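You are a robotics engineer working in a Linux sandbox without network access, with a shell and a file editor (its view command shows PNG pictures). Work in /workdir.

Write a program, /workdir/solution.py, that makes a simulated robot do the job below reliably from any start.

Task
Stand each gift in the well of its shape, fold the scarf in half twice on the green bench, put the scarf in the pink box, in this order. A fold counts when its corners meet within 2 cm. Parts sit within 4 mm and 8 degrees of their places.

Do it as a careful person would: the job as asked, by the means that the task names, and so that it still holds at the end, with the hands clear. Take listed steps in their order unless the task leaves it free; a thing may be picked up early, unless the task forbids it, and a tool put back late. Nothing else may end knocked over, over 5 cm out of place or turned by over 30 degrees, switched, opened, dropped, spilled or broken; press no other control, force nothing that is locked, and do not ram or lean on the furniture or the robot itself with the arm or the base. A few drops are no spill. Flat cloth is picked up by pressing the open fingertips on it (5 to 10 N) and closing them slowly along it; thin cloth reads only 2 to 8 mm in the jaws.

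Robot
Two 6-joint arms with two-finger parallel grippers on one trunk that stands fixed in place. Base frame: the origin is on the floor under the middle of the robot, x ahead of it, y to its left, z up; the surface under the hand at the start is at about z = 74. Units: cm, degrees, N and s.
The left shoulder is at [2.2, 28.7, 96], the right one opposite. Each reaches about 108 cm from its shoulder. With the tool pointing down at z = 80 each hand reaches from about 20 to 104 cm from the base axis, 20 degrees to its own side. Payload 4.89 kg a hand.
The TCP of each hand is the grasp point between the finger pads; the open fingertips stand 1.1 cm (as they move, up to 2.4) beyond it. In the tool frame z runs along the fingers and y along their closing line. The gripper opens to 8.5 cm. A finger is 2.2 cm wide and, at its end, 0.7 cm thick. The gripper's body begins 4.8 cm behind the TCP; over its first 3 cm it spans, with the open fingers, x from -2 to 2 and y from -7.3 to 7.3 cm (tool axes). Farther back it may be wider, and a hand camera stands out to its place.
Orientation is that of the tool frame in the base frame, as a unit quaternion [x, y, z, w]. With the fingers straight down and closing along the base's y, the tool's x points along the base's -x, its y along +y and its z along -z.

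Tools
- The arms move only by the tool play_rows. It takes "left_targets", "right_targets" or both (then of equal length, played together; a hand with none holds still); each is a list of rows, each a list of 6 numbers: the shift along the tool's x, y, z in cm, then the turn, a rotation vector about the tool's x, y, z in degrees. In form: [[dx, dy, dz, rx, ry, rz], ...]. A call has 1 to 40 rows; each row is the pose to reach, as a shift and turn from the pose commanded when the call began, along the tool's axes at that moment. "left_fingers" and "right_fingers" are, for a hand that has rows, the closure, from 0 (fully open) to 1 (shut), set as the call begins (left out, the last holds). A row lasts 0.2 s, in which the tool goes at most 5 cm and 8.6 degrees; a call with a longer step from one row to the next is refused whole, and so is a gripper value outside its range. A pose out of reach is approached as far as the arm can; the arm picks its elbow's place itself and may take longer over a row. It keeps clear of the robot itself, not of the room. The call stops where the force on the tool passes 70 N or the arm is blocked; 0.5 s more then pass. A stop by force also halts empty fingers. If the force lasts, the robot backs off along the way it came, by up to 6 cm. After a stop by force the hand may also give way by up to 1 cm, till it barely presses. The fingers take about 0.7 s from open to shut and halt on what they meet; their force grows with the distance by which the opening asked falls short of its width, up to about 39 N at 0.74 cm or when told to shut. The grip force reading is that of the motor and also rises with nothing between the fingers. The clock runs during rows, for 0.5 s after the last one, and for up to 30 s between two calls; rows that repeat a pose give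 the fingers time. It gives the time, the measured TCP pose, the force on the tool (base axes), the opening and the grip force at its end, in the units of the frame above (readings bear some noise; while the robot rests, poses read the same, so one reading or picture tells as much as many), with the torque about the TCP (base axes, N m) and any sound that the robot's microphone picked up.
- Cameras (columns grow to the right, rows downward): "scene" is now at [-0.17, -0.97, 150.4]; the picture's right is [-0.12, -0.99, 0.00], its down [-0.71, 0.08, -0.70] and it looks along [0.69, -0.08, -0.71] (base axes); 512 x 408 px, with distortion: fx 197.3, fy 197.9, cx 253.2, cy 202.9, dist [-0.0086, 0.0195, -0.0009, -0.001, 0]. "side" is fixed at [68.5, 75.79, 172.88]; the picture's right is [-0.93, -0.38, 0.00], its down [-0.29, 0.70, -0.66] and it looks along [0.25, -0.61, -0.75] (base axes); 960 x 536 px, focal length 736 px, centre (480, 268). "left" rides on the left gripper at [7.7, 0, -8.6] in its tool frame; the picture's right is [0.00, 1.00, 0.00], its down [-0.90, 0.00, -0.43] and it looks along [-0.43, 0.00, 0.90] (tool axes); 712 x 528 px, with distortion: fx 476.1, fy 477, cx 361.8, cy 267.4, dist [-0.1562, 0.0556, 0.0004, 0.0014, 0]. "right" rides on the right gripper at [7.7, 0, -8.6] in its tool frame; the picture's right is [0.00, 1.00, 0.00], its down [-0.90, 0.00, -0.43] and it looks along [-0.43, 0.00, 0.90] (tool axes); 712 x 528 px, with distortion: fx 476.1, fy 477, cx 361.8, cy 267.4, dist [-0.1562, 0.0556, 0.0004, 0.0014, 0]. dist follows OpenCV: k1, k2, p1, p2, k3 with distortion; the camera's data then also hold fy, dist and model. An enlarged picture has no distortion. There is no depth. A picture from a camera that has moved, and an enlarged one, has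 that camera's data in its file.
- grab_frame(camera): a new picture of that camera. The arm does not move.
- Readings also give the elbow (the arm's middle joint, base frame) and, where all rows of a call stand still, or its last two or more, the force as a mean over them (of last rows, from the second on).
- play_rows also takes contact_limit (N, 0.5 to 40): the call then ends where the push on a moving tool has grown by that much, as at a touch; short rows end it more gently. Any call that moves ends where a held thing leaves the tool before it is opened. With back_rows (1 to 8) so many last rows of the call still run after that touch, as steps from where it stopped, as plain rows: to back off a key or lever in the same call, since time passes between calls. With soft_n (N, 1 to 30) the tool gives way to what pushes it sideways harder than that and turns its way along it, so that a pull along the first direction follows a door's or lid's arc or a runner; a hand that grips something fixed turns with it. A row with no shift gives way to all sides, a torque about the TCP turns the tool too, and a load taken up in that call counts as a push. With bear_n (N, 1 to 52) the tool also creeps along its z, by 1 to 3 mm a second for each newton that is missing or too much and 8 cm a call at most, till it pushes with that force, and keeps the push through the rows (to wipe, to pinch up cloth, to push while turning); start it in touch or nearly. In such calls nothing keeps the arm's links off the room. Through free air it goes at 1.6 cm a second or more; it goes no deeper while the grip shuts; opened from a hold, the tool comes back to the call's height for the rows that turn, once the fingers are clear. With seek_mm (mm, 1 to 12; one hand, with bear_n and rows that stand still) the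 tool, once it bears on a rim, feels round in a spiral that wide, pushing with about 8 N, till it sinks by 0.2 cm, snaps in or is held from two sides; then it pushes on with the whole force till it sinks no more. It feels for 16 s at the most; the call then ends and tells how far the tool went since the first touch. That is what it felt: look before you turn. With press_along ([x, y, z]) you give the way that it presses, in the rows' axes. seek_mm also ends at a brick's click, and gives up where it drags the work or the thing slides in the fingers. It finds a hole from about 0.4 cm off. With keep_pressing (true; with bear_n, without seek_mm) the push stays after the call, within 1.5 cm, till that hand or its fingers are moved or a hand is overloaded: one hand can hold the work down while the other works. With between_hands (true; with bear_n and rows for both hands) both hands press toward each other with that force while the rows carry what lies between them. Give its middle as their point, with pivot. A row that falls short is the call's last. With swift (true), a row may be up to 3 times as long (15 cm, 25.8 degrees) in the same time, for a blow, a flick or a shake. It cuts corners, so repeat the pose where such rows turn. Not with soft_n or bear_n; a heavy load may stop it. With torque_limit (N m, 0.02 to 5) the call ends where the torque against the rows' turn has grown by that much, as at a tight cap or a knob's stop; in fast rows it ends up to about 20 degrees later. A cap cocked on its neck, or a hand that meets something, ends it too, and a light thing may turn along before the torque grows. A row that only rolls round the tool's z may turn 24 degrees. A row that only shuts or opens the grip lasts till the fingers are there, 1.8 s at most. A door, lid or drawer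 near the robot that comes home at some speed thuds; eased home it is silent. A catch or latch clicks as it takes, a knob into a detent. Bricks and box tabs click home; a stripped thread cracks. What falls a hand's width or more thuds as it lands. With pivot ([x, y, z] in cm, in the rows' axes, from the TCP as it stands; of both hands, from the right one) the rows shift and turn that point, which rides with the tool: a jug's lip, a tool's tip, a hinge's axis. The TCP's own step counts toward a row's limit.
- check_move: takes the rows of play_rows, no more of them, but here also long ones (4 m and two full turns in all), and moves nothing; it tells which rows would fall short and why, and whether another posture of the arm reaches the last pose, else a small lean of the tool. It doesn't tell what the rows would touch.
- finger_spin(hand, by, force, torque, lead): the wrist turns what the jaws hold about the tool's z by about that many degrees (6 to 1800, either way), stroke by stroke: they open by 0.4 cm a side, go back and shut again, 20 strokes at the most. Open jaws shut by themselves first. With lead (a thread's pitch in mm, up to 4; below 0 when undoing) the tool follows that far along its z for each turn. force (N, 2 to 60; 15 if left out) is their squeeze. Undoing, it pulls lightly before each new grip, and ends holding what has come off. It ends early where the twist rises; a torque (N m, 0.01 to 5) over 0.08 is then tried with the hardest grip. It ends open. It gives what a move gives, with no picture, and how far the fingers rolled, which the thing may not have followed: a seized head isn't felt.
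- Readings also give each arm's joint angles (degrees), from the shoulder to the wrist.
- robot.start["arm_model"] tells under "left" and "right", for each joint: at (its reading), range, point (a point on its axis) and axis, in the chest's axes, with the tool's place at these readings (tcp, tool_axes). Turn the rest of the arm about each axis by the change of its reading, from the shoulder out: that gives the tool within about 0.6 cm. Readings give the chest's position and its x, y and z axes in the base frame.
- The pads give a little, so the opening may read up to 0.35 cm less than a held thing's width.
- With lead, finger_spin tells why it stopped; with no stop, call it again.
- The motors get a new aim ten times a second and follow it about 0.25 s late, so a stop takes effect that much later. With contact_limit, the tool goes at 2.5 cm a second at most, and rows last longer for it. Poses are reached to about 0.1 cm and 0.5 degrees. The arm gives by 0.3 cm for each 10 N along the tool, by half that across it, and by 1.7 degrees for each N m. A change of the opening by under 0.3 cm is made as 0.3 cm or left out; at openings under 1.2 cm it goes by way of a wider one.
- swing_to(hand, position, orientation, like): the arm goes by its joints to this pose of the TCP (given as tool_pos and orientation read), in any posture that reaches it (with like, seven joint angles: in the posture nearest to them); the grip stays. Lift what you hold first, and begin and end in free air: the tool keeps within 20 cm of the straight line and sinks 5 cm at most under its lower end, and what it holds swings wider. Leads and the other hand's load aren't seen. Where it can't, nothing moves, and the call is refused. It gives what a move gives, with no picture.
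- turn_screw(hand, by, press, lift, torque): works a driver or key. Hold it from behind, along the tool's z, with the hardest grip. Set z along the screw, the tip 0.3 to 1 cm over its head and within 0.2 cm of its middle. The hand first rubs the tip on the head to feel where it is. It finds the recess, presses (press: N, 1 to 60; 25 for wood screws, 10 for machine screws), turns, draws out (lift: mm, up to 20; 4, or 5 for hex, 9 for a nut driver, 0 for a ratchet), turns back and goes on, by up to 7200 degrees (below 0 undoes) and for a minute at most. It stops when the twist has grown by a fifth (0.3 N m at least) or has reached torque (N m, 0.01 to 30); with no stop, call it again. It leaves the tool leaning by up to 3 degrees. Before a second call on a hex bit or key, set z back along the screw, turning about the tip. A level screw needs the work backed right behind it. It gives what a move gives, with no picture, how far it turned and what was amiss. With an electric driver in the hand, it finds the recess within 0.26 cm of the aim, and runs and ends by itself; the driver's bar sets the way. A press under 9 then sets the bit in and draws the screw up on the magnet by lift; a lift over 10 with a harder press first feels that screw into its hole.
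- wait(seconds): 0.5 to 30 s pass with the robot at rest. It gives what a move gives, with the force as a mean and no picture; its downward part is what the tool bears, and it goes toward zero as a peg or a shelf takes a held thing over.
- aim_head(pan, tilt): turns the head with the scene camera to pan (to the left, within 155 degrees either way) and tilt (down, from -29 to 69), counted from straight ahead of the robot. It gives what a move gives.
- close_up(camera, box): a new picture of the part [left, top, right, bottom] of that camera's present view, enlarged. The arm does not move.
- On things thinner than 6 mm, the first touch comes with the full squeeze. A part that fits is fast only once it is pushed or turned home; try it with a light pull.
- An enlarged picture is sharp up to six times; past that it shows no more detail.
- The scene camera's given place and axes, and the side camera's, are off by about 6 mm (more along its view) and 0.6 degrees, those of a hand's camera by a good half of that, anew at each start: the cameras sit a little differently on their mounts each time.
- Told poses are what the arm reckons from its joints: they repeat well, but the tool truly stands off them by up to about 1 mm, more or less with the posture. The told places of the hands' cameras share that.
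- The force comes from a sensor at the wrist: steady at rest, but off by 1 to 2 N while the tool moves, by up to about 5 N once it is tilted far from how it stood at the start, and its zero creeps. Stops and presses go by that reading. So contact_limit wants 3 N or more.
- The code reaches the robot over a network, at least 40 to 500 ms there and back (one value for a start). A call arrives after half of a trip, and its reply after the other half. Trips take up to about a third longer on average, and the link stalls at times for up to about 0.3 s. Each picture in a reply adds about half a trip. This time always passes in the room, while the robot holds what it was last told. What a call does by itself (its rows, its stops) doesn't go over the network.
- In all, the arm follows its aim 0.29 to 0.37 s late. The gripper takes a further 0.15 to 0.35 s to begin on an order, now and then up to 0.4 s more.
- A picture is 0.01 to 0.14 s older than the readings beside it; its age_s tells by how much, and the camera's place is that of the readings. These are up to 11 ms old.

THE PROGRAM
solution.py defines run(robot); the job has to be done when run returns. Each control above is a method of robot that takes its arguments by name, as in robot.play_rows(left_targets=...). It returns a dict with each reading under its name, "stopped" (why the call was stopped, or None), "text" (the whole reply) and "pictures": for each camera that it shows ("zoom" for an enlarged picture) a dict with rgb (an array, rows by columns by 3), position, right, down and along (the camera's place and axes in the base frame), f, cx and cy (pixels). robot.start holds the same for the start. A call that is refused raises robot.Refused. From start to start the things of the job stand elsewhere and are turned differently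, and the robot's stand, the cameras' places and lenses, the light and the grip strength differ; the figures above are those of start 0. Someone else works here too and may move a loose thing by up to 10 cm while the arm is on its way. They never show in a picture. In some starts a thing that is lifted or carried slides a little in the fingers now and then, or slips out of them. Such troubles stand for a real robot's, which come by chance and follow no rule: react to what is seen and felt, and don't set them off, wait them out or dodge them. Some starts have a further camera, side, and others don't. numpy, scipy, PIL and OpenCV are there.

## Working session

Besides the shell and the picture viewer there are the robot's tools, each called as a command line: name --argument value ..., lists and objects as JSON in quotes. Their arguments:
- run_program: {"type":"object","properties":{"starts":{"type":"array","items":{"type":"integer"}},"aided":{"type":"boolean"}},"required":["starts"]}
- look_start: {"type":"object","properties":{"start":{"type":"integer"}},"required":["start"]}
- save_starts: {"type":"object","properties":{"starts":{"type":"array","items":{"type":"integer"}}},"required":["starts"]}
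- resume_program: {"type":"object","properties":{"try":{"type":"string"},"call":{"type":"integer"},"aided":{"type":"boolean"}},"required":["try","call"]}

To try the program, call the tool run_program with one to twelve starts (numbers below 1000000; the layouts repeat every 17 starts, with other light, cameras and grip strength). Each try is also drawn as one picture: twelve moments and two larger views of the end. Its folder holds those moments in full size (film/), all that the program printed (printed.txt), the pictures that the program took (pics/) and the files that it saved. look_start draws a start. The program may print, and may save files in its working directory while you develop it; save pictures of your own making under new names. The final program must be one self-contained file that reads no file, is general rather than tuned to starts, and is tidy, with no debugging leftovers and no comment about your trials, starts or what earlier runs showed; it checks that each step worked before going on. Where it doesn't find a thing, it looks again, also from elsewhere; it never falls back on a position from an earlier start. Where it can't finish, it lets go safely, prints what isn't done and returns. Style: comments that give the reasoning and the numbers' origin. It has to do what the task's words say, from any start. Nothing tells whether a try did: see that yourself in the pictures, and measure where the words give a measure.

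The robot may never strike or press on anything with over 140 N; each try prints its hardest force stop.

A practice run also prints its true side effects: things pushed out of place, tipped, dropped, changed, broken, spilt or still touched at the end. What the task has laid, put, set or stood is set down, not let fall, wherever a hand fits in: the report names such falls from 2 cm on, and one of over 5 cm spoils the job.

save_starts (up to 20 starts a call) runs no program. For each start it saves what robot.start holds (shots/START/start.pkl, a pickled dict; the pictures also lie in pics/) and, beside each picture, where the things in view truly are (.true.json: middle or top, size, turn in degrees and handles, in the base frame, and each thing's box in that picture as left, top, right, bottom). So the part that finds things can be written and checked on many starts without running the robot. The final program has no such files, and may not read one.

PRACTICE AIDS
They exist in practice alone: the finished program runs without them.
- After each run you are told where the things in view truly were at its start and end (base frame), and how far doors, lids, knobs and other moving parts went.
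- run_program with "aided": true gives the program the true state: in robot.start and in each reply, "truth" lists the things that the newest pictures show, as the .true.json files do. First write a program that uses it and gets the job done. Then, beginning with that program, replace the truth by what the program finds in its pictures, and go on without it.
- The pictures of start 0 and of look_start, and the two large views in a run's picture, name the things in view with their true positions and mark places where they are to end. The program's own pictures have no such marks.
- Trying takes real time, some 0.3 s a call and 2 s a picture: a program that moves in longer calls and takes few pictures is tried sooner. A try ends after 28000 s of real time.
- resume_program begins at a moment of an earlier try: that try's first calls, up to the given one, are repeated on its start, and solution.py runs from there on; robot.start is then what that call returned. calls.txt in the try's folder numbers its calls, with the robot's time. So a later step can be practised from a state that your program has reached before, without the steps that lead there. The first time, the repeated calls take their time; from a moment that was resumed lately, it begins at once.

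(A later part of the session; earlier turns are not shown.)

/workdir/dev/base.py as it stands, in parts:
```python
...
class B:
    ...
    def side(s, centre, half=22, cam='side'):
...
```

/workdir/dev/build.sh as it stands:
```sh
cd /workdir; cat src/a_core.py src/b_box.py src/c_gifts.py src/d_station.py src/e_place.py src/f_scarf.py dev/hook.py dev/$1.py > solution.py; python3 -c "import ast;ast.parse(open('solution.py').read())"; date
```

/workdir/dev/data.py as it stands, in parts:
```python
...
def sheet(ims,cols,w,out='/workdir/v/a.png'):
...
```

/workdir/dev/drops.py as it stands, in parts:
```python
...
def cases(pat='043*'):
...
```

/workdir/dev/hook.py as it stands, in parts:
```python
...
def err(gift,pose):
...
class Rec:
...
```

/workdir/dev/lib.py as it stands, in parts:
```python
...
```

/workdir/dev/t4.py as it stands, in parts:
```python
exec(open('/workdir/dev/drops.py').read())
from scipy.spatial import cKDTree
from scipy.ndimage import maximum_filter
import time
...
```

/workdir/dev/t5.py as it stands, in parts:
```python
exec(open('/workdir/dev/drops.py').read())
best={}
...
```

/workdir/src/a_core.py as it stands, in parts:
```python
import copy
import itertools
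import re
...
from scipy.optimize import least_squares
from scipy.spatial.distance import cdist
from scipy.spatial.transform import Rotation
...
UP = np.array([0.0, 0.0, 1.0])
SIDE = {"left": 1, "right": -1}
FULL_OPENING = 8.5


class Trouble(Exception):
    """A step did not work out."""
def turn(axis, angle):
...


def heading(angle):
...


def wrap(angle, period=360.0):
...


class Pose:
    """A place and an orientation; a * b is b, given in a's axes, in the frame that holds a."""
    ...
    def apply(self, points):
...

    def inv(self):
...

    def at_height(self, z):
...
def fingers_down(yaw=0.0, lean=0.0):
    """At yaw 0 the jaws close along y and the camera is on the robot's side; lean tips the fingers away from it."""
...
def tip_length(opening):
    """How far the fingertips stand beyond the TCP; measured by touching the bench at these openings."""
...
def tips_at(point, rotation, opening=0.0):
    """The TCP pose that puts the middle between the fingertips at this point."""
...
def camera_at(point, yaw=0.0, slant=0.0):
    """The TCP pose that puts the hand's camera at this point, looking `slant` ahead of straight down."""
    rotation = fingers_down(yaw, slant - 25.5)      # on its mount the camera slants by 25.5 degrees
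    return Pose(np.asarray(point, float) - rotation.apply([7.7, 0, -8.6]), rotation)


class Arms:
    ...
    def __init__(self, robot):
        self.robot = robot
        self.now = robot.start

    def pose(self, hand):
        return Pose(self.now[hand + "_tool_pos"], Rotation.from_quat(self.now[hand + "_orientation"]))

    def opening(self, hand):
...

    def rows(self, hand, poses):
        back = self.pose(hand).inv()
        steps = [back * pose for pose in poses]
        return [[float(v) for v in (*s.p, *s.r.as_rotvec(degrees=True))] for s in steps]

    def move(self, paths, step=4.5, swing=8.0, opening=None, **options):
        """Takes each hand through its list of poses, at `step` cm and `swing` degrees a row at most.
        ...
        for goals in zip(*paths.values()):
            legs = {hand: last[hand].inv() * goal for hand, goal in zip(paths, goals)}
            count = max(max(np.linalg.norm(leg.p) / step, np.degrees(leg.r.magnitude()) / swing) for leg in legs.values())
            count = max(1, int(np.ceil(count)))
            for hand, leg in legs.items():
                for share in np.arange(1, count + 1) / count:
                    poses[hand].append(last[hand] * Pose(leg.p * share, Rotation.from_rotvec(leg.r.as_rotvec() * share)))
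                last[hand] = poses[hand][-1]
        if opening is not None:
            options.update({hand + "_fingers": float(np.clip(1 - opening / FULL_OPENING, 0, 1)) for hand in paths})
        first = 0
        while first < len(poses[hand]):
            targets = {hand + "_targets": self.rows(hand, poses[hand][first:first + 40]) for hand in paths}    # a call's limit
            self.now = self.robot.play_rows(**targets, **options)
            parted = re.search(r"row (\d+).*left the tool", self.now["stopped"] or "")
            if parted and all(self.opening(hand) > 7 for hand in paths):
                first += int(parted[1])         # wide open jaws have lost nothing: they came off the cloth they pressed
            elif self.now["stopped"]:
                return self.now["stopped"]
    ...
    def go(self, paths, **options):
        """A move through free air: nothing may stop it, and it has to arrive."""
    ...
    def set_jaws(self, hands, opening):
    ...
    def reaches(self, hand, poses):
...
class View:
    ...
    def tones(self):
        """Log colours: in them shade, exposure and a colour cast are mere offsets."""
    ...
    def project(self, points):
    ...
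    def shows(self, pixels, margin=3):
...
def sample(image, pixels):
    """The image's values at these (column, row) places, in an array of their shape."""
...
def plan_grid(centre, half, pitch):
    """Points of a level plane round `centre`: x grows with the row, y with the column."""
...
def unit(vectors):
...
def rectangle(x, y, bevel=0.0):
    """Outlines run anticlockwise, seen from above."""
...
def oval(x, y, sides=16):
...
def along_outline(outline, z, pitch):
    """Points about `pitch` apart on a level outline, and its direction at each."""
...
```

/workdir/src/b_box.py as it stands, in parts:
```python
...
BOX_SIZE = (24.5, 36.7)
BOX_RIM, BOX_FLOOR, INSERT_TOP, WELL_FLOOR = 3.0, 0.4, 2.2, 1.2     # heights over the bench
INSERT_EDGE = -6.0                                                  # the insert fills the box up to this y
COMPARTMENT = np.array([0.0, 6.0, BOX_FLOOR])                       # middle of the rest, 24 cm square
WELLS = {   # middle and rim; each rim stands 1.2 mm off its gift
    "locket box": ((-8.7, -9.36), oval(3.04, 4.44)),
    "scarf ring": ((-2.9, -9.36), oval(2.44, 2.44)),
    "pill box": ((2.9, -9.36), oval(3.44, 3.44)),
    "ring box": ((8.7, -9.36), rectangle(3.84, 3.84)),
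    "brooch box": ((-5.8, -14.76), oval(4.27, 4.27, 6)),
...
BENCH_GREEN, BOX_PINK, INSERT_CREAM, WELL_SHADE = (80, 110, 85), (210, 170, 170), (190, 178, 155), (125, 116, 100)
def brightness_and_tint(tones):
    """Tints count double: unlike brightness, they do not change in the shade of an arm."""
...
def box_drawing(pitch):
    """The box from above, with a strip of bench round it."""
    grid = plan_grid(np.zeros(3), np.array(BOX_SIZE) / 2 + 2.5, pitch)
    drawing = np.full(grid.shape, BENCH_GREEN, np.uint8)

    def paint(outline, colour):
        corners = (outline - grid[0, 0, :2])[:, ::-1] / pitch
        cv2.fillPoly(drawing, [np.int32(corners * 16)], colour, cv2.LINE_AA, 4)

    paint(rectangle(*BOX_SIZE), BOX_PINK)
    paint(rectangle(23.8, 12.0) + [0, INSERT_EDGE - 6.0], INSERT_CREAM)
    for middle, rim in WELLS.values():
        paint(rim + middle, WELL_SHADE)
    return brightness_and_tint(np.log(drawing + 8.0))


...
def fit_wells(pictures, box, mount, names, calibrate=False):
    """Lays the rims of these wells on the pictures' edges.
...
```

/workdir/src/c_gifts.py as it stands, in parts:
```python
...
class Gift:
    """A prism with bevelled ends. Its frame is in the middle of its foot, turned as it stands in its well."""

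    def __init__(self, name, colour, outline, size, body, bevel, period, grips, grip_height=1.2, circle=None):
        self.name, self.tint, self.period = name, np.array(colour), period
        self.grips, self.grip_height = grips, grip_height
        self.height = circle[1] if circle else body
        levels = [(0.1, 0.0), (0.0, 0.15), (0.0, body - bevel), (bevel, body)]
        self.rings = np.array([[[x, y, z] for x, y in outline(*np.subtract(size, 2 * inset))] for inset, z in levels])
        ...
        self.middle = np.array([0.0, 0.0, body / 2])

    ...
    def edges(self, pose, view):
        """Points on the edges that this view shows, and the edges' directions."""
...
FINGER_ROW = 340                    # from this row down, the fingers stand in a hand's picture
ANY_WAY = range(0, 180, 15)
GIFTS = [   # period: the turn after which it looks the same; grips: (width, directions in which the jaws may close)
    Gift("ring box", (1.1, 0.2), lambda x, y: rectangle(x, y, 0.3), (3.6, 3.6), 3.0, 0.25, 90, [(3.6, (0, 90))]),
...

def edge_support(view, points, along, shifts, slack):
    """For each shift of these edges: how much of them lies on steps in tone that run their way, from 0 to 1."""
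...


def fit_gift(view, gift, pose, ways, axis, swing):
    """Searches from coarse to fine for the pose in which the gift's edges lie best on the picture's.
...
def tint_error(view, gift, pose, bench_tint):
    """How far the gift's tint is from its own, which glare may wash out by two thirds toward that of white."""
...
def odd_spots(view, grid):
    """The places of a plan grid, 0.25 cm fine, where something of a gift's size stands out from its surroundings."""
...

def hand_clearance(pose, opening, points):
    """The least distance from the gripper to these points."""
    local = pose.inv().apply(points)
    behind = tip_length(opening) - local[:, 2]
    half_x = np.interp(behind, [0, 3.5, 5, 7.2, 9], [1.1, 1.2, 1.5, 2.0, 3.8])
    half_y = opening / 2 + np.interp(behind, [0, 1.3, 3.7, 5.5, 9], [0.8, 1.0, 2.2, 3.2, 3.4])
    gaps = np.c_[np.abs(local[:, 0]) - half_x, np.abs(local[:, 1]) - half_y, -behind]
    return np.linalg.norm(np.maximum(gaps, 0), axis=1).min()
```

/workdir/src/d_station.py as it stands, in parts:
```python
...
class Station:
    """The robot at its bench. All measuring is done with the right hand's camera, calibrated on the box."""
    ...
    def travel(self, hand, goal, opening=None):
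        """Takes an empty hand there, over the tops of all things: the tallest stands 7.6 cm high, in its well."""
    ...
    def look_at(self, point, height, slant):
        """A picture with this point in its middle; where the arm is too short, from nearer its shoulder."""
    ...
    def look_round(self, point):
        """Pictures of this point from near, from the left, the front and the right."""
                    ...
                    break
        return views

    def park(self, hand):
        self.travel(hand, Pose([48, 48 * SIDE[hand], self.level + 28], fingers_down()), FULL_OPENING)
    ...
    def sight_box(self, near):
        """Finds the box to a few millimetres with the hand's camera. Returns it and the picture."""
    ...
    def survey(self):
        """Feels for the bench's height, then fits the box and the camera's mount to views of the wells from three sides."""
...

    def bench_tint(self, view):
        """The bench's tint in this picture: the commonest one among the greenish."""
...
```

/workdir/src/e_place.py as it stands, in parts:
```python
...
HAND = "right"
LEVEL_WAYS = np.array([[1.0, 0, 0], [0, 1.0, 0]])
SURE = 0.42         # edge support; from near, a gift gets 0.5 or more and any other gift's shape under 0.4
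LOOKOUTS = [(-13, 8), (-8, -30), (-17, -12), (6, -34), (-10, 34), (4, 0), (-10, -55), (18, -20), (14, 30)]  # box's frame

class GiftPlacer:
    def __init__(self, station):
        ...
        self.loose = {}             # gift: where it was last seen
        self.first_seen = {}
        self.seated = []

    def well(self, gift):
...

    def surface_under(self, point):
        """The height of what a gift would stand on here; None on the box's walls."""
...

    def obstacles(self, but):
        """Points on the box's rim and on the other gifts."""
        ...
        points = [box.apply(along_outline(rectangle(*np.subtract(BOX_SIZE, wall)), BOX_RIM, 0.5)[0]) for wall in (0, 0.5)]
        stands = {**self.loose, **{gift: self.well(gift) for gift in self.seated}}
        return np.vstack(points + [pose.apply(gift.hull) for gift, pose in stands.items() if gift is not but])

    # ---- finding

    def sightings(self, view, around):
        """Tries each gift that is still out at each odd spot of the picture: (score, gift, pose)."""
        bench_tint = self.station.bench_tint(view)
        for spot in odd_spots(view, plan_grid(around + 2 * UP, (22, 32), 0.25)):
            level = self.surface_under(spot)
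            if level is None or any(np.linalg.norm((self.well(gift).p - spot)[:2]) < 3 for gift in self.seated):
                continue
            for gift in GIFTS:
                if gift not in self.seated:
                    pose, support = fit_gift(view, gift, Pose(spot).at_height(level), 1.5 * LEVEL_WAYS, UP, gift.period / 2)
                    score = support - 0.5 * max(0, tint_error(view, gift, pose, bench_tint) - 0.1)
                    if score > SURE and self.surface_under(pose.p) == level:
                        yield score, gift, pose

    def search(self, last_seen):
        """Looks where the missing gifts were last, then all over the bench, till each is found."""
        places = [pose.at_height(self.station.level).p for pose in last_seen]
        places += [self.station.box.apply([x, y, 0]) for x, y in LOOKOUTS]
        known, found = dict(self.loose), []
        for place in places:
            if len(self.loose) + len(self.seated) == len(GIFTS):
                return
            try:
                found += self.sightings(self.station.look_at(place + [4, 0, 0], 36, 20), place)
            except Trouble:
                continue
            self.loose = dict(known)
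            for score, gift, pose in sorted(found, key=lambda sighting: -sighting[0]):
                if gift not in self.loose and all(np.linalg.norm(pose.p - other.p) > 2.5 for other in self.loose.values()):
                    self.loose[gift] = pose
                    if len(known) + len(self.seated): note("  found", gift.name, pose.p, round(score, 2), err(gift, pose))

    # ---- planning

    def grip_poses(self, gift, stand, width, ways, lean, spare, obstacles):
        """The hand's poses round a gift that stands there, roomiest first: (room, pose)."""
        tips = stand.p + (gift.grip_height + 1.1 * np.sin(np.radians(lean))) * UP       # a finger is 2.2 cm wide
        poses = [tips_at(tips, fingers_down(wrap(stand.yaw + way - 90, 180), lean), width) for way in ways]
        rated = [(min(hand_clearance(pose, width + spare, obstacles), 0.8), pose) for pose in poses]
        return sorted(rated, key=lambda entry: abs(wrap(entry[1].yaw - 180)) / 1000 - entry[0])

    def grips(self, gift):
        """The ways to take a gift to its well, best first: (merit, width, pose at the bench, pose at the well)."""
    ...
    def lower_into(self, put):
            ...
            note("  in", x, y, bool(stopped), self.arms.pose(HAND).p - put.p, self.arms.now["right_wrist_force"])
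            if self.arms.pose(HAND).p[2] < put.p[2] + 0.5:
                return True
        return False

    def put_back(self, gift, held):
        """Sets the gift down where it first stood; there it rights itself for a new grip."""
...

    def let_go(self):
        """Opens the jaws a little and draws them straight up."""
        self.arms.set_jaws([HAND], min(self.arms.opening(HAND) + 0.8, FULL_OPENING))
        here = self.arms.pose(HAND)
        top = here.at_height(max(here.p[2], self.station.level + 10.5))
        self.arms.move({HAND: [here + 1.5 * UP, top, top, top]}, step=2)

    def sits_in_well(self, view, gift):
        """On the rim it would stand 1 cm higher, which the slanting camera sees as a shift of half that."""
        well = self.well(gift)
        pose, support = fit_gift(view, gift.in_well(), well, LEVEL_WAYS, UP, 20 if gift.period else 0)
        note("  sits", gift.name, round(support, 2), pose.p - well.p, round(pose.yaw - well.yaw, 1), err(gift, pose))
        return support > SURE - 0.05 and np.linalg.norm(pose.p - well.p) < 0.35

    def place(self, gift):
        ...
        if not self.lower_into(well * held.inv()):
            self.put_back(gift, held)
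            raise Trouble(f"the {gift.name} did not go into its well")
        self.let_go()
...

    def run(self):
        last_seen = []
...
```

View /workdir/v/a.png

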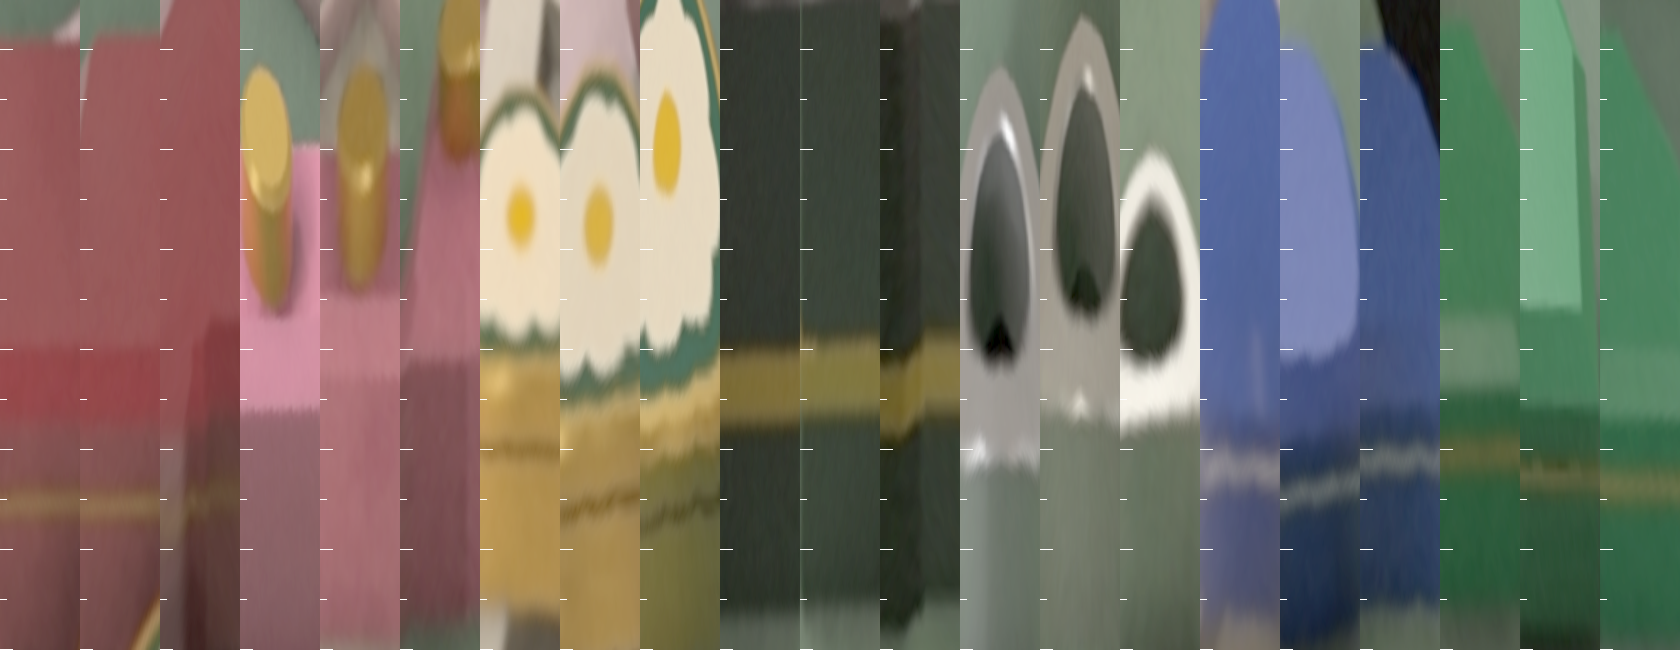

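```bash
cd /workdir; cat > src/c2_stray.py <<'E'


# ---------------------------------------------------------------- a gift that has fallen and may lie any way

def colours_of(view, gift, pose):
    """Some 300 colours from inside the gift's outline."""
    outline = view.project(pose.apply(gift.hull))
    inside = np.zeros(view.tones.shape[:2], np.uint8)
    cv2.fillConvexPoly(inside, cv2.convexHull(np.int32(0.85 * outline + 0.15 * outline.mean(0))), 1)
    colours = brightness_and_tint(view.tones)[inside > 0]
    return colours[::max(1, len(colours) // 300)]


def likeness(view, colours):
    """For each pixel, from 0 to 1: how much nearer its colour is to these than to what is common in the picture."""
    looks = brightness_and_tint(view.tones)[::3, ::3]
    flat = looks.reshape(-1, 3)
    own, common = cKDTree(colours).query(flat, [15])[0], cKDTree(flat[::17]).query(flat, [50])[0]
    return cv2.resize((common / (common + own + 1e-6)).reshape(looks.shape[:2]).astype(np.float32), tuple(view.size))


def blobs(views, colours, grid):
    """The two points of a grid in space that look most like the middle of a thing with these colours."""
    score = 0
    for view in views:
        pixels = view.project(grid)
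        likely = sample(cv2.GaussianBlur(likeness(view, colours), (0, 0), 15), pixels)      # 15 pixels are 0.8 cm
        score = score + likely * (view.shows(pixels) & (pixels[..., 1] < FINGER_ROW + 60))
    best = grid[score.argmax()]
    return [best, grid[(score * (np.linalg.norm(grid - best, axis=1) > 4)).argmax()]]


def cube(half, count):
    return np.array(list(itertools.product(np.linspace(-half, half, count), repeat=3)))


def mark_contrast(views, gift, pose):
    """How much the gift's seam, band or cap stands out from what is over and under it."""
    z, half = gift.mark
    points, along = along_outline(gift.circle[:, :2] if z > gift.rings[3, 0, 2] else gift.rings[1, :, :2], z, 0.2)
    normals, points, up = pose.r.apply(np.cross(along, UP)), pose.apply(points), pose.r.apply(UP)
    total = 0.0
    for view in views:
        facing = points[(normals * unit(view.origin - points)).sum(1) > 0.3]
        if len(facing):
            heights = np.add.outer(np.linspace(-0.25, 0.25, 11), [-half, 0, half])         # the pose is that uncertain
            under, on, over = np.moveaxis(sample(view.tones, view.project(facing + heights[..., None, None] * up)), 1, 0)
            total += np.sqrt(np.maximum(((on - under) * (on - over)).sum(-1), 0)).sum(1).max()
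    return total


def fit_stray(views, gift, middle):
    """Fits all six freedoms of the gift to the edges in several pictures. Returns the pose and its support."""
    def rated(point, rotation, shifts, slack):
        pose = Pose(point, rotation) * Pose(-gift.middle)
        support = np.mean([edge_support(view, *gift.edges(pose, view), shifts, slack) for view in views], 0)
        return support.max(), point + shifts[support.argmax()], rotation

    def refined(fit, angle):
        for turns in np.eye(3):
            rotations = (Rotation.from_rotvec(share * angle * turns, degrees=True) * fit[2] for share in (0, -1, 1))
            fit = max((rated(fit[1], r, cube(angle / 45, 3), angle / 50) for r in rotations), key=lambda fit: fit[0])
        return fit

    # Either way up it has nearly the same outline, so its axis is tried over half a sphere, in steps of 20 degrees.
    fits = [rated(middle, Rotation.from_euler("ZYZ", [way, tilt, roll], degrees=True), cube(0.9, 5), 0.3)
            for tilt in (0, 20, 40, 60, 80) for way in np.linspace(0, 360, 1 + tilt // 5, endpoint=False)
            for roll in range(0, max(gift.period, 1), 22)]
    for keep, angle in ((16, 14), (10, 10), (6, 7), (4, 5), (3, 3), (2, 2)):
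        fits = [refined(fit, angle) for fit in sorted(fits, key=lambda fit: -fit[0])[:keep]]
    support, point, rotation = max(fits, key=lambda fit: fit[0])
    poses = [Pose(point, rotation * turn("x", flip)) * Pose(-gift.middle) for flip in (0, 180)]
    if not gift.mark:
        return min(poses, key=lambda pose: pose.tilt), support
    note("marks", [round(mark_contrast(views, gift, pose), 1) for pose in poses])
    return max(poses, key=lambda pose: mark_contrast(views, gift, pose)), support
E
python3 - <<'E'
s=open('src/c_gifts.py').read()
s=s.replace("period, grips, grip_height=1.2, circle=None):","period, grips, mark, grip_height=1.2, circle=None):")
s=s.replace("self.grips, self.grip_height = grips, grip_height","self.grips, self.mark, self.grip_height = grips, mark, grip_height")
a=s.index("GIFTS = [");b=s.index("def edge_support")
s=s[:a]+'''# period: the turn after which it looks the same; grips: (width, directions in which the jaws may close);
# mark: height and width of the seam, band or cap that tells its top from its foot.
GIFTS = [
    Gift("ring box", (1.1, 0.2), lambda x, y: rectangle(x, y, 0.3), (3.6, 3.6), 3.0, 0.25, 90, [(3.6, (0, 90))], (2.0, 0.25)),
    Gift("pill box", (0.25, -0.1), oval, (3.2, 3.2), 2.4, 0.15, 0, [(3.2, ANY_WAY)], (1.6, 0.25)),
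    Gift("scarf ring", (0.15, 0.1), oval, (2.2, 2.2), 2.4, 0.05, 0, [(2.2, ANY_WAY)], None, circle=(1.36, 2.4)),
    Gift("locket box", (-0.15, 0.9), oval, (2.8, 4.2), 2.6, 0.35, 180, [(2.8, (0,)), (4.2, (90,))], (1.75, 0.25)),
    Gift("brooch box", (-0.65, -0.3), lambda x, y: oval(x, y, 6), (4.0, 4.0), 2.7, 0.3, 60, [(3.46, (0, 60, 120))], (1.8, 0.25)),
    Gift("scent bottle", (0.8, 0.3), lambda x, y: rectangle(x, y, 0.3), (1.8, 3.8), 3.25, 0.25, 180,
         [(1.8, (0,)), (3.8, (90,))], (3.8, 0.9), circle=(1.1, 4.3)),
    Gift("lipstick case", (0.1, 0.05), lambda x, y: rectangle(x, y, 0.15), (2.1, 2.1), 6.4, 0.1, 90, [(2.1, (0, 90))],
         (2.6, 0.75), grip_height=3.3),
]


'''+s[b:]
open('src/c_gifts.py','w').write(s)
s=open('src/a_core.py').read()
s=s.replace("from scipy.spatial.distance","from scipy.spatial import cKDTree\nfrom scipy.spatial.distance")
open('src/a_core.py','w').write(s)
s=open('dev/build.sh').read().replace("src/c_gifts.py","src/c_gifts.py src/c2_stray.py"); open('dev/build.sh','w').write(s)
E
cat > dev/t6.py <<'E'
exec(open('/workdir/dev/drops.py').read()); exec(open('/workdir/src/c2_stray.py').read())
import time
def note(*a): print('    ',*a)
ims=[]
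part=int(sys.argv[1])
for i,c in enumerate(cases(sys.argv[2] if len(sys.argv)>2 else '043*')):
    if i%2!=part: continue
    g=c['gift']; t0=time.time(); col=colours_of(c['hover'],g,c['stand'])
    grid=(plan_grid(np.r_[c['at'][:2],c['level']],(14,16),0.4)[:,:,None]+np.arange(1,4.6,0.4)[:,None]*UP).reshape(-1,3)
    others=np.array([t['centre'] for n,t in c['truth'].items() if n in G and n!=g.name])
    grid=grid[cdist(grid[:,:2],others[:,:2]).min(1)>1.8]
    B=blobs(c['views'],col,grid); R=[fit_stray(c['views'],g,b) for b in B]; P,s=R[0]
    print(c['run'][-4:],g.name,'tilt',c['t']['tilt'],round(P.tilt),'err',P.apply([0,0,g.height/2])-c['t']['centre'],'support',round(s,2),round(R[1][1],2),round(time.time()-t0,1),flush=True)
    for v in c['views']:
        im=cv2.resize(v.picture['rgb'],None,fx=2,fy=2); x,y=np.int32(np.clip(v.project(P.apply(g.middle))*2,150,v.size*2-151))
        for p in v.project(g.edges(P,v)[0]): cv2.circle(im,tuple(np.int32(p*2+.5)),1,(255,255,0),-1)
        cv2.line(im,*[tuple(np.int32(2*v.project(P.apply([0,0,z])))) for z in (g.height,g.height+1.5)],(0,255,255),2)
        ims.append(im[y-150:y+150,x-150:x+150])
sheet(ims,6,300,f'/workdir/v/a{part}.png')
E
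export OMP_NUM_THREADS=1; python3 dev/t6.py 0 > v/0.txt 2>&1 & python3 dev/t6.py 1 > v/1.txt 2>&1; wait; cat v/0.txt v/1.txt
```

```text
     marks [np.float32(3.8), np.float32(1.0)]
     marks [np.float32(3.8), np.float32(1.1)]
1752 pill box tilt 0 7 err [ 0.15 -0.02  0.01] support 0.55 0.43 2.9
     marks [np.float32(7.1), np.float32(1.0)]
     marks [np.float32(7.4), np.float32(1.3)]
1752 locket box tilt 0 1 err [ 0.02 -0.02 -0.07] support 0.58 0.58 6.2
     marks [np.float32(6.6), np.float32(0.7)]
     marks [np.float32(5.0), np.float32(1.9)]
1752 scent bottle tilt 0 2 err [ 0.08 -0.04 -0.05] support 0.47 0.33 6.5
     marks [np.float32(3.6), np.float32(0.5)]
     marks [np.float32(2.3), np.float32(1.3)]
1755 ring box tilt 0 2 err [-0.15 -0.11 -0.4 ] support 0.56 0.54 4.6
1755 scarf ring tilt 55 60 err [-0.16  0.02 -0.18] support 0.51 0.4 3.0
     marks [np.float32(12.2), np.float32(0.0)]
     marks [np.float32(9.1), np.float32(0.2)]
1755 brooch box tilt 4 3 err [-0.09 -0.01 -0.17] support 0.61 0.61 3.7
     marks [np.float32(55.3), np.float32(2.6)]
     marks [np.float32(0.1), np.float32(0.1)]
1755 lipstick case tilt 90 87 err [-0.12  0.05 -0.31] support 0.42 0.3 4.7
     marks [np.float32(0.1), np.float32(1.7)]
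     marks [np.float32(30.5), np.float32(0.9)]
1758 pill box tilt 180 177 err [-0.03 -0.05 -0.01] support 0.64 0.47 2.9
     marks [np.float32(0.1), np.float32(20.2)]
     marks [np.float32(37.5), np.float32(1.5)]
1758 locket box tilt 180 178 err [-0.02  0.09  0.11] support 0.63 0.51 6.2
     marks [np.float32(7.5), np.float32(0.7)]
     marks [np.float32(7.0), np.float32(7.0)]
1758 scent bottle tilt 0 1 err [-0.03 -0.01 -0.06] support 0.47 0.41 6.3
1752 scarf ring tilt 0 20 err [-0.06  0.52 -0.2 ] support 0.46 0.35 2.9
     marks [np.float32(39.7), np.float32(0.6)]
     marks [np.float32(2.8), np.float32(2.8)]
1752 brooch box tilt 90 91 err [ 0.16 -0.03 -0.04] support 0.64 0.37 3.7
     marks [np.float32(10.2), np.float32(62.9)]
     marks [np.float32(26.4), np.float32(18.5)]
1752 lipstick case tilt 90 88 err [ 0.14  0.   -0.09] support 0.56 0.4 4.8
     marks [np.float32(6.4), np.float32(1.5)]
     marks [np.float32(2.5), np.float32(1.3)]
1755 pill box tilt 0 8 err [-0.16  0.02 -0.1 ] support 0.56 0.39 3.0
     marks [np.float32(21.2), np.float32(1.0)]
     marks [np.float32(4.7), np.float32(1.6)]
1755 locket box tilt 25 18 err [-0.12 -0.04 -0.26] support 0.6 0.49 6.5
     marks [np.float32(8.4), np.float32(5.1)]
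     marks [np.float32(0.1), np.float32(0.2)]
1755 scent bottle tilt 16 14 err [-0.15 -0.   -0.26] support 0.49 0.29 6.6
     marks [np.float32(42.8), np.float32(1.2)]
     marks [np.float32(0.4), np.float32(0.2)]
1758 ring box tilt 90 89 err [-0.05 -0.03 -0.03] support 0.67 0.42 4.8
1758 scarf ring tilt 120 60 err [ 0.04 -0.01 -0.03] support 0.51 0.28 3.0
     marks [np.float32(6.5), np.float32(0.8)]
     marks [np.float32(5.8), np.float32(1.9)]
1758 brooch box tilt 0 1 err [ 0.03 -0.01 -0.04] support 0.61 0.54 3.7
     marks [np.float32(1.9), np.float32(55.1)]
     marks [np.float32(0.2), np.float32(1.3)]
1758 lipstick case tilt 81 77 err [ 0.24 -0.17 -0.01] support 0.49 0.43 4.6
```

```bash
cd /workdir; python3 - <<'E'
s=open('src/c2_stray.py').read()
a=s.index('def blobs(');b=s.index('def cube(')
s=s[:a]+'''def best_blob(views, colours, grid):
    """The point of a grid in space that looks most like the middle of a thing with these colours, and how much."""
    score = 0
    for view in views:
        pixels = view.project(grid)
        likely = sample(cv2.GaussianBlur(likeness(view, colours), (0, 0), 15), pixels)      # 15 pixels are 0.8 cm
        score = score + likely * (view.shows(pixels) & (pixels[..., 1] < FINGER_ROW + 60)) / len(views)
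    return grid[score.argmax()], score.max()


'''+s[b:]
s=s.replace('''    note("marks", [round(mark_contrast(views, gift, pose), 1) for pose in poses])\n''','''    note("  marks", [round(float(mark_contrast(views, gift, pose)), 1) for pose in poses])\n''')
open('src/c2_stray.py','w').write(s)

s=open('src/c_gifts.py').read()
a=s.index('def hand_clearance(')
s=s[:a]+'''def hand_clearance(pose, opening, points):
    """The least distance from the gripper and its camera to these points."""
    local = pose.inv().apply(points)
    behind = tip_length(opening) - local[:, 2]
    half_x = np.interp(behind, [0, 3.5, 5, 7.2, 9, 14], [1.1, 1.2, 1.5, 2.0, 3.8, 5.0])
    half_y = opening / 2 + np.interp(behind, [0, 1.3, 3.7, 5.5, 9], [0.8, 1.0, 2.2, 3.2, 3.4])
    gaps = np.c_[np.abs(local[:, 0]) - half_x, np.abs(local[:, 1]) - half_y, -behind]
    camera = np.linalg.norm(local - CAMERA, axis=1) - 2.3
    return np.minimum(np.linalg.norm(np.maximum(gaps, 0), axis=1), camera).min()
'''
open('src/c_gifts.py','w').write(s)

s=open('src/a_core.py').read()
s=s.replace("FULL_OPENING = 8.5\n","FULL_OPENING = 8.5\nCAMERA = np.array([7.7, 0.0, -8.6])     # in the tool's frame\n").replace("rotation.apply([7.7, 0, -8.6])","rotation.apply(CAMERA)")
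s=s.replace('''        self.now = robot.start

''','''        self.now = robot.start
        self.asked = {hand: FULL_OPENING for hand in SIDE}

''',1)
s=s.replace('''        if opening is not None:
''','''        if opening is not None:
            self.asked.update(dict.fromkeys(paths, opening))
''',1)
s=s.replace('''    def rows(self, hand, poses):''','''    def grips_gift(self, hand):
        return self.opening(hand) > max(self.asked[hand], 1.0) + 0.4

    def rows(self, hand, poses):''')
open('src/a_core.py','w').write(s)

s=open('src/d_station.py').read()
s=s.replace('''    def bench_tint(self, view):''','''    def follow_box(self):
        """Fits the box anew if it is no longer where it was."""
        box = self.sight_box(self.box)[0]
        note("  box", box.p - self.box.p, box.yaw - self.box.yaw)
        if np.linalg.norm(box.p - self.box.p) > 1.0 or abs(wrap(box.yaw - self.box.yaw)) > 3:
            pictures = [view.picture for view in self.look_round(box.apply(INSERT))]
            self.box = fit_wells(pictures, box, self.mount, list(WELLS))[0]

    def ground(self, points):
        """The height of the bench, the box's floor or the insert's top under these points."""
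        local = self.box.inv().apply(points)
        inside = (np.abs(local[..., :2]) < np.array(BOX_SIZE) / 2).all(-1)
        return self.level + inside * np.where(local[..., 1] < INSERT_EDGE, INSERT_TOP, BOX_FLOOR)

    def bench_tint(self, view):''')
s=s.replace('''                    break
        return views
''','''                    break
        if len(views) < 2:
            raise Trouble(f"there are no near views of {np.round(point)}")
        return views
''')
open('src/d_station.py','w').write(s)
s=open('src/b_box.py').read()
s=s.replace("COMPARTMENT = np.array(","INSERT = np.array([0.0, -12.0, INSERT_TOP])                         # its middle\nCOMPARTMENT = np.array(")
s=s.replace("paint(rectangle(23.8, 12.0) + [0, INSERT_EDGE - 6.0], INSERT_CREAM)","paint(rectangle(23.8, 12.0) + INSERT[:2], INSERT_CREAM)")
open('src/b_box.py','w').write(s)

s=open('src/e_place.py').read()
s=s.replace('''        self.first_seen = {}
        self.seated = []
''','''        self.colours = {}           # gift: how it looks in this light
        self.seated = []
''')
a=s.index('    def surface_under(');b=s.index('    def obstacles(')
s=s[:a]+s[b:]
s=s.replace('''        stands = {**self.loose, **{gift: self.well(gift) for gift in self.seated}}
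        return np.vstack(points + [pose.apply(gift.hull) for gift, pose in stands.items() if gift is not but])
''','''        return np.vstack(points + [pose.apply(gift.hull) for gift, pose in self.stands().items() if gift is not but])
''')
s=s.replace('''    def obstacles(self, but):''','''    def stands(self):
        return {**self.loose, **{gift: self.well(gift) for gift in self.seated}}

    def obstacles(self, but):''')
a=s.index('    def sightings(');b=s.index('    # ---- planning')
s=s[:a]+'''    def sightings(self, view, around):
        """Tries each gift that is still out at each odd spot of the bench in this picture: (score, gift, pose, view)."""
        bench_tint, box = self.station.bench_tint(view), self.station.box

        def by_box(point):
            return (np.abs(box.inv().apply(point)[:2]) < np.array(BOX_SIZE) / 2 + 0.9).all()

        for spot in itertools.filterfalse(by_box, odd_spots(view, plan_grid(around + 2 * UP, (22, 32), 0.25))):
            for gift in GIFTS:
                if gift not in self.seated:
                    pose, support = fit_gift(view, gift, Pose(spot).at_height(box.p[2]), 1.5 * LEVEL_WAYS, UP, gift.period / 2)
                    score = support - 0.5 * max(0, tint_error(view, gift, pose, bench_tint) - 0.1)
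                    if score > SURE and not by_box(pose.p):
                        yield score, gift, pose, view

    def search(self):
        """Looks over the bench, from one place after another, till every gift is accounted for."""
        known, found = dict(self.loose), []
        for place in self.station.box.apply(LOOKOUTS):
            if len(self.stands()) == len(GIFTS):
                return
            with contextlib.suppress(Trouble):          # a place out of reach is left out
                found += self.sightings(self.station.look_at(place + [4, 0, 0], 36, 20), place)
            self.loose = dict(known)
            for _, gift, pose, view in sorted(found, key=lambda sighting: -sighting[0]):
                if gift not in self.loose and all(np.linalg.norm(pose.p - other.p) > 2.5 for other in self.loose.values()):
                    self.loose[gift], self.colours[gift] = pose, colours_of(view, gift, pose)
                    if len(known) + len(self.seated): note("  found", gift.name, pose.p, round(_, 2), err(gift, pose))

    def locate(self, gift, near):
        """Finds a gift that has fallen or been moved, however it lies: first near this point, then round about."""
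        others = np.array([pose.p for pose in self.stands().values()]).reshape(-1, 3)
        for shift in ((0, 0), (-14, 0), (0, -18), (0, 18), (12, 0)):
            point = np.array([*(near[:2] + shift), self.station.level + 2.5])
            with contextlib.suppress(Trouble):
                for _ in range(2):      # once more if it is at the edge of the pictures
                    views, looked_at = self.station.look_round(point), point
                    grid = np.vstack([plan_grid(np.array([*point[:2], self.station.level + z]), (13, 15), 0.4).reshape(-1, 3)
                                      for z in np.arange(1.0, 4.5, 0.4)])
                    grid = grid[cdist(grid[:, :2], others[:, :2]).min(1, initial=np.inf) > 2.0]
                    point, score = best_blob(views, self.colours[gift], grid)
                    if np.linalg.norm(point - looked_at) < 6:
                        break
                pose, support = fit_stray(views, gift, point)
                note("  stray", gift.name, round(float(score), 2), round(support, 2), pose.p, round(pose.tilt), err(gift, pose))
                if min(score, support) > 0.38 and score + support > 0.86:       # the gift itself gets 0.93 or more in all
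                    return pose
        raise Trouble(f"the {gift.name} is lost")

'''+s[b:]
s=s.replace("LOOKOUTS = [(-13, 8), (-8, -30), (-17, -12), (6, -34), (-10, 34), (4, 0), (-10, -55), (18, -20), (14, 30)]  # box's frame",
"LOOKOUTS = [(x, y, 0) for x, y in ((-13, 8), (-8, -30), (-17, -12), (6, -34), (-10, 34), (-10, -55), (18, -20), (14, 30))]\nLEANS = (-60, 30)   # beyond these the wrist or the camera would meet the bench")
s=s.replace('''            self.loose[gift] = pose
            self.first_seen.setdefault(gift, pose)
''','''            self.loose[gift], self.colours[gift] = pose, colours_of(view, gift, pose)
''')
s=s.replace('''            if self.arms.pose(HAND).p[2] < put.p[2] + 0.5:
                return True
        return False
''','''            if "left the tool" in (stopped or ""):
                raise Trouble("a gift slipped out over its well")
            if self.arms.pose(HAND).p[2] < put.p[2] + 0.5:
                return True
        return False
''')
a=s.index('    def put_back(');b=s.index('    def sits_in_well(')
s=s[:a]+'''    def let_go(self):
        """Opens the jaws a little and draws them straight up."""
        self.arms.set_jaws([HAND], min(self.arms.opening(HAND) + 0.8, FULL_OPENING))
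        here = self.arms.pose(HAND)
        top = here.at_height(max(here.p[2], self.station.level + 10.5))
        self.arms.move({HAND: [here + 1.5 * UP, top, top, top]}, step=2)

    def set_down(self):
        """Lowers whatever the jaws still hold till it rests on something, and lets go."""
        if self.arms.grips_gift(HAND):
            self.arms.move({HAND: [self.arms.pose(HAND).at_height(self.station.level + 1)]}, step=0.4, contact_limit=4)
        self.let_go()

'''+s[b:]
s=s.replace('''            self.put_back(gift, held)
''','''            self.carry(gift, held, self.arms.pose(HAND) + (self.free_spots(gift)[0] - (self.arms.pose(HAND) * held).p))
''')
a=s.index('    def run(self):')
s=s[:a]+'''    # ---- when a gift has fallen

    def free_spots(self, gift):
        """Places on the bench 8 cm from the box, before it and at the wells' end; the roomiest first."""
        box = self.station.box
        spots = along_outline(rectangle(*np.add(BOX_SIZE, 16)), 0, 3)[0]
        spots = box.apply(spots[(spots[:, 0] < 0) & (spots[:, 1] < 8)])
        room = cdist(spots[:, :2], self.obstacles(gift)[:, :2]).min(1)
        return spots[np.argsort(np.linalg.norm(spots - box.apply([-20, -26, 0]), axis=1) / 30 - np.minimum(room, 8))]

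    def regrips(self, gift, pose):
        """The ways to take a gift that lies so and to turn it toward upright, by leaning the hand one way, then the other.

        Each is (merit, width, the hand's pose, its lean for setting the gift down).
        """
        axis, middle, obstacles = pose.r.apply(UP), pose.apply(gift.middle), self.obstacles(gift)
        for yaw, lean in itertools.product(range(-90, 91, 15), range(LEANS[0], LEANS[1] + 1, 15)):
            closing, rotation = heading(yaw + 90), fingers_down(yaw, lean)
            width, askew = np.ptp(pose.apply(gift.hull) @ closing), abs(axis @ closing)
            tips = rotation.apply([[x, y * (width / 2 + 1.1), 0] for x in (-1.1, 1.1) for y in (-1, 1)])
            depths = [middle + depth * rotation.apply(UP) for depth in (0.9, 0.6, 0.3, 0.0, -0.3)]
            depths = [point for point in depths if ((point + tips)[:, 2] > self.station.ground(point + tips) + 0.2).all()]
            if 0.35 < askew < 0.94 or not depths:       # the jaws square it only from within 20 degrees
                continue
            pick = tips_at(depths[0], rotation, width)
            merit = (4 * min(hand_clearance(pick, width + 1.4, obstacles), 0.4) - abs(lean) / 300
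                     - min(abs(width - size) for size, _ in gift.grips) * (askew < 0.5) - 0.05 * width)
            if askew > 0.5:             # held by its ends it can only be taken to where there is more room
                yield merit - 1.3, width, pick, lean
                continue
            tilt = np.degrees(np.arctan2(-axis @ heading(yaw), axis[2]))
            for rest, loss in ((0, 0), (90, 1), (-90, 1)):
                needed = lean + wrap(rest - tilt)
                if abs(needed - np.clip(needed, *LEANS)) < 8:       # it rights itself from so much
                    yield merit - loss - askew - abs(needed) / 300, width, pick, np.clip(needed, *LEANS)

    def plan_turn(self, gift, pose):
        """The best regrip that the arm can reach, with the hand's pose for setting the gift down on a free spot."""
        obstacles, spots, high = self.obstacles(gift), self.free_spots(gift), self.station.level + 12.5
        for _, width, pick, lean in sorted(self.regrips(gift, pose), key=lambda regrip: -regrip[0])[:40]:
            if not self.arms.reaches(HAND, [pick.at_height(high), pick]):
                continue
            held, puts = pick.inv() * pose, []
            for spot, yaw in itertools.product(spots[:3], range(-90, 91, 45)):
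                turned = Pose(r=fingers_down(yaw, lean)) * held
                under = [*turned.apply(gift.middle)[:2], turned.apply(gift.hull)[:, 2].min()]
                put = Pose(spot - under, fingers_down(yaw, lean))
                if hand_clearance(put, width + 0.8, obstacles) > 0.8:
                    # One that is left lying had best point its top at the robot, for the next turn.
                    puts.append((turned.r.apply(UP)[0] + abs(yaw) / 500, put))
            for _, put in sorted(puts, key=lambda entry: entry[0]):
                if self.arms.reaches(HAND, [pick.at_height(high), put.at_height(high), put]):
                    note("  turn", round(width, 1), round(wrap(pick.yaw - 180)), round(180 - pick.tilt), "->", put.p, round(wrap(put.yaw - 180)), round(lean))
                    return width, pick, put, high
        raise Trouble(f"the fallen {gift.name} cannot be reached")

    def turn_up(self, gift, pose):
        width, pick, put, high = self.plan_turn(gift, pose)
        self.station.travel(HAND, pick.at_height(high), min(width + 1.4, FULL_OPENING))
        self.arms.go({HAND: [pick + 4 * UP] * 2}, step=2)
        self.arms.move({HAND: [pick] * 2}, step=0.5, contact_limit=5)
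        if self.arms.pose(HAND).p[2] > pick.p[2] + 0.8:
            raise Trouble(f"the fingers met something on their way round the {gift.name}")
        self.arms.set_jaws([HAND], 0.6)
        note("  regrip", self.arms.opening(HAND), self.arms.pose(HAND).p - pick.p)
        if not self.arms.grips_gift(HAND):
            raise Trouble(f"the jaws missed the {gift.name}")
        self.arms.go({HAND: [pick.at_height(high)] * 3 + [put.at_height(high)] * 2 + [put + 1.5 * UP] * 2}, step=2.5)
        self.arms.move({HAND: [put + -1.0 * UP]}, step=0.3, contact_limit=4)
        self.let_go()

    def recover(self, gift, near):
        """Finds the gift again and, unless it stands, stands it up; one that is upside down takes two turns."""
        for _ in range(6):
            pose = self.locate(gift, near)
            if pose.tilt < 12:
                foot = pose.apply(gift.middle) - gift.middle
                levels = self.station.level + np.array([0, BOX_FLOOR, WELL_FLOOR, INSERT_TOP])
                levels = levels[1:] if self.station.ground(foot) > self.station.level else levels[:1]
                self.loose[gift] = Pose(foot, turn("z", pose.yaw)).at_height(levels[np.abs(levels - foot[2]).argmin()])
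                return
            try:
                self.turn_up(gift, pose)
                near = self.arms.pose(HAND).p
            except Trouble as trouble:
                note("TROUBLE", trouble)
                near = self.arms.pose(HAND).p if np.linalg.norm(self.arms.pose(HAND).p[:2] - near[:2]) < 40 else near
                self.set_down()
        raise Trouble(f"the {gift.name} could not be stood up again")

    # ---- the whole step

    def unseated(self):
        """The gifts that no longer show in their wells from any side."""
        views = self.station.look_round(self.station.box.apply(INSERT))
        return [gift for gift in self.seated if not any([self.sits_in_well(view, gift) for view in views])]

    def run(self):
        for _ in range(len(GIFTS) + 8):
            self.search()
            if self.loose:
                # The list's order puts the tall ones last; one that is hemmed in waits till its neighbours are gone.
                gift = max(filter(self.loose.get, GIFTS), key=lambda gift: min(self.grips(gift)[0][0], 0.4))
                try:
                    self.place(gift)
                    continue
                except Trouble as trouble:
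                    note("TROUBLE", trouble)
                    near = self.loose.pop(gift, self.arms.pose(HAND)).p
                    self.set_down()
            elif len(self.seated) < len(GIFTS):
                break
            else:
                gift = next(iter(self.unseated()), None)
                if gift is None:
                    note("END", self.arms.now["clock"])
                    return
                self.seated.remove(gift)
                near = self.well(gift).p
            self.station.follow_box()
            try:
                self.recover(gift, near)
            except Trouble as trouble:          # the next search may yet find it
                note("TROUBLE", trouble)
        raise Trouble("not in its well: " + ", ".join(gift.name for gift in GIFTS if gift not in self.seated))
'''
open('src/e_place.py','w').write(s)
s=open('src/a_core.py').read()
s=s.replace("import copy\n","import contextlib\nimport copy\n"); open('src/a_core.py','w').write(s)
E
cat > dev/g9.py <<'E'
class Clumsy(GiftPlacer):
    dropped=[]
    def carry(self,gift,held,put):
        S,A,rng=self.station,self.arms,self.rng
        if gift in self.dropped: return super().carry(gift,held,put)
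        self.dropped.append(gift)
        goal=self.well(gift).p+[*rng.uniform(-1,1,2)*[2.0,1.6],0]
        if rng.random()<.5: goal=S.box.apply([-12+rng.uniform(-1,1),rng.uniform(-16,0),0])
        here=A.pose(HAND); super().carry(gift,held,here+(goal-(here*held).p))
        if gift.name in('lipstick case','scent bottle','scarf ring') and rng.random()<.7:
            here=A.pose(HAND); tip=Pose([0,0,2.4]); A.go({HAND:[here*tip*Pose(r=turn('y',-30))*tip.inv()+.6*UP]*2})
        A.move({HAND:[A.pose(HAND)]*3},opening=A.opening(HAND)+1.5); note('DROP',gift.name,(A.pose(HAND)*held).p)
        raise Trouble('dropped on purpose')
def run(robot):
    R=Rec(robot); S=Station(R); R.job=S; S.survey(); P=Clumsy(S)
    P.rng=np.random.default_rng(int(abs(robot.start['right_tool_pos'][0]*1000)))
    for _ in range(2):
        try: P.run(); break
        except Trouble as e: note('TROUBLE',e)
E
sh dev/build.sh g9
```

```text
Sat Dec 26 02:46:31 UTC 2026
```

run_program --starts '[1758]' --aided true

```text
start 1758: the program ran to its end; ended at 1803 s after 1075 calls; force stops 0; side effects: none; picture: runs/044_start1758/film.png
truly, at the start (base frame, cm): ring box middle [60.8, -14.6, 75.5], turned -74.0 degrees; scent bottle middle [64.6, -46.4, 76.2], turned 46.0 degrees; pill box middle [64.0, -3.5, 75.2], turned 1.0 degrees; lipstick case middle [75.6, -52.6, 77.2], turned -64.0 degrees; scarf ring middle [66.5, -15.7, 75.2], turned 20.0 degrees; brooch box middle [81.5, -49.6, 75.4], turned -109.0 degrees; locket box middle [59.4, -30.5, 75.3], turned 130.0 degrees; scarf middle [85.1, 19.9, 74.1], its own corners [[66.5, 36.7, 74.0], [67.7, 1.6, 74.0], [103.7, 2.8, 74.0], [102.5, 38.2, 74.0]], 100% lying open; green bench top [92.7, -17.5, 74.0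], turned -90.0 degrees; pink box top [84.0, -17.5, 74.4], turned -90.0 degrees; pink box middle [84.0, -23.5, 75.5], turned -90.0 degrees
truly, at the end (base frame, cm): ring box middle [92.8, -32.8, 76.7], turned -90.0 degrees; scent bottle middle [89.8, -38.1, 77.3], turned -90.0 degrees; pill box middle [64.3, -28.4, 75.6], turned -94.0 degrees; lipstick case middle [84.0, -38.2, 78.4], turned -90.0 degrees; scarf ring middle [81.1, -32.8, 76.4], turned -112.0 degrees; brooch box middle [78.2, -38.3, 77.1], turned -152.0 degrees; locket box middle [75.3, -32.9, 76.5], turned 91.0 degrees; scarf middle [85.1, 19.9, 74.1], its own corners [[66.5, 36.7, 74.0], [67.7, 1.6, 74.0], [103.7, 2.8, 74.0], [102.5, 38.2, 74.0]], 100% lying open; green bench top [92.7, -17.5, 74.0], turned -90.0 degrees; pink box top [84.0, -17.5, 74.4], turned -90.0 degrees; folded teal t-shirt middle [78.6, 62.9, 79.2], turned -91.0 degrees; pink box middle [84.0, -23.5, 75.5], turned -90.0 degrees; folded teal t-shirt middle [79.4, 62.3, 77.1], turned -89.0 degrees; folded teal t-shirt middle [79.2, 62.7, 75.0], turned -89.0 degrees
truly, parts that move: ink pad lid turns from 0 (shut) to 175 (open) degrees: -0 at the start, -0 to -0 on the way, -0 at the end
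```

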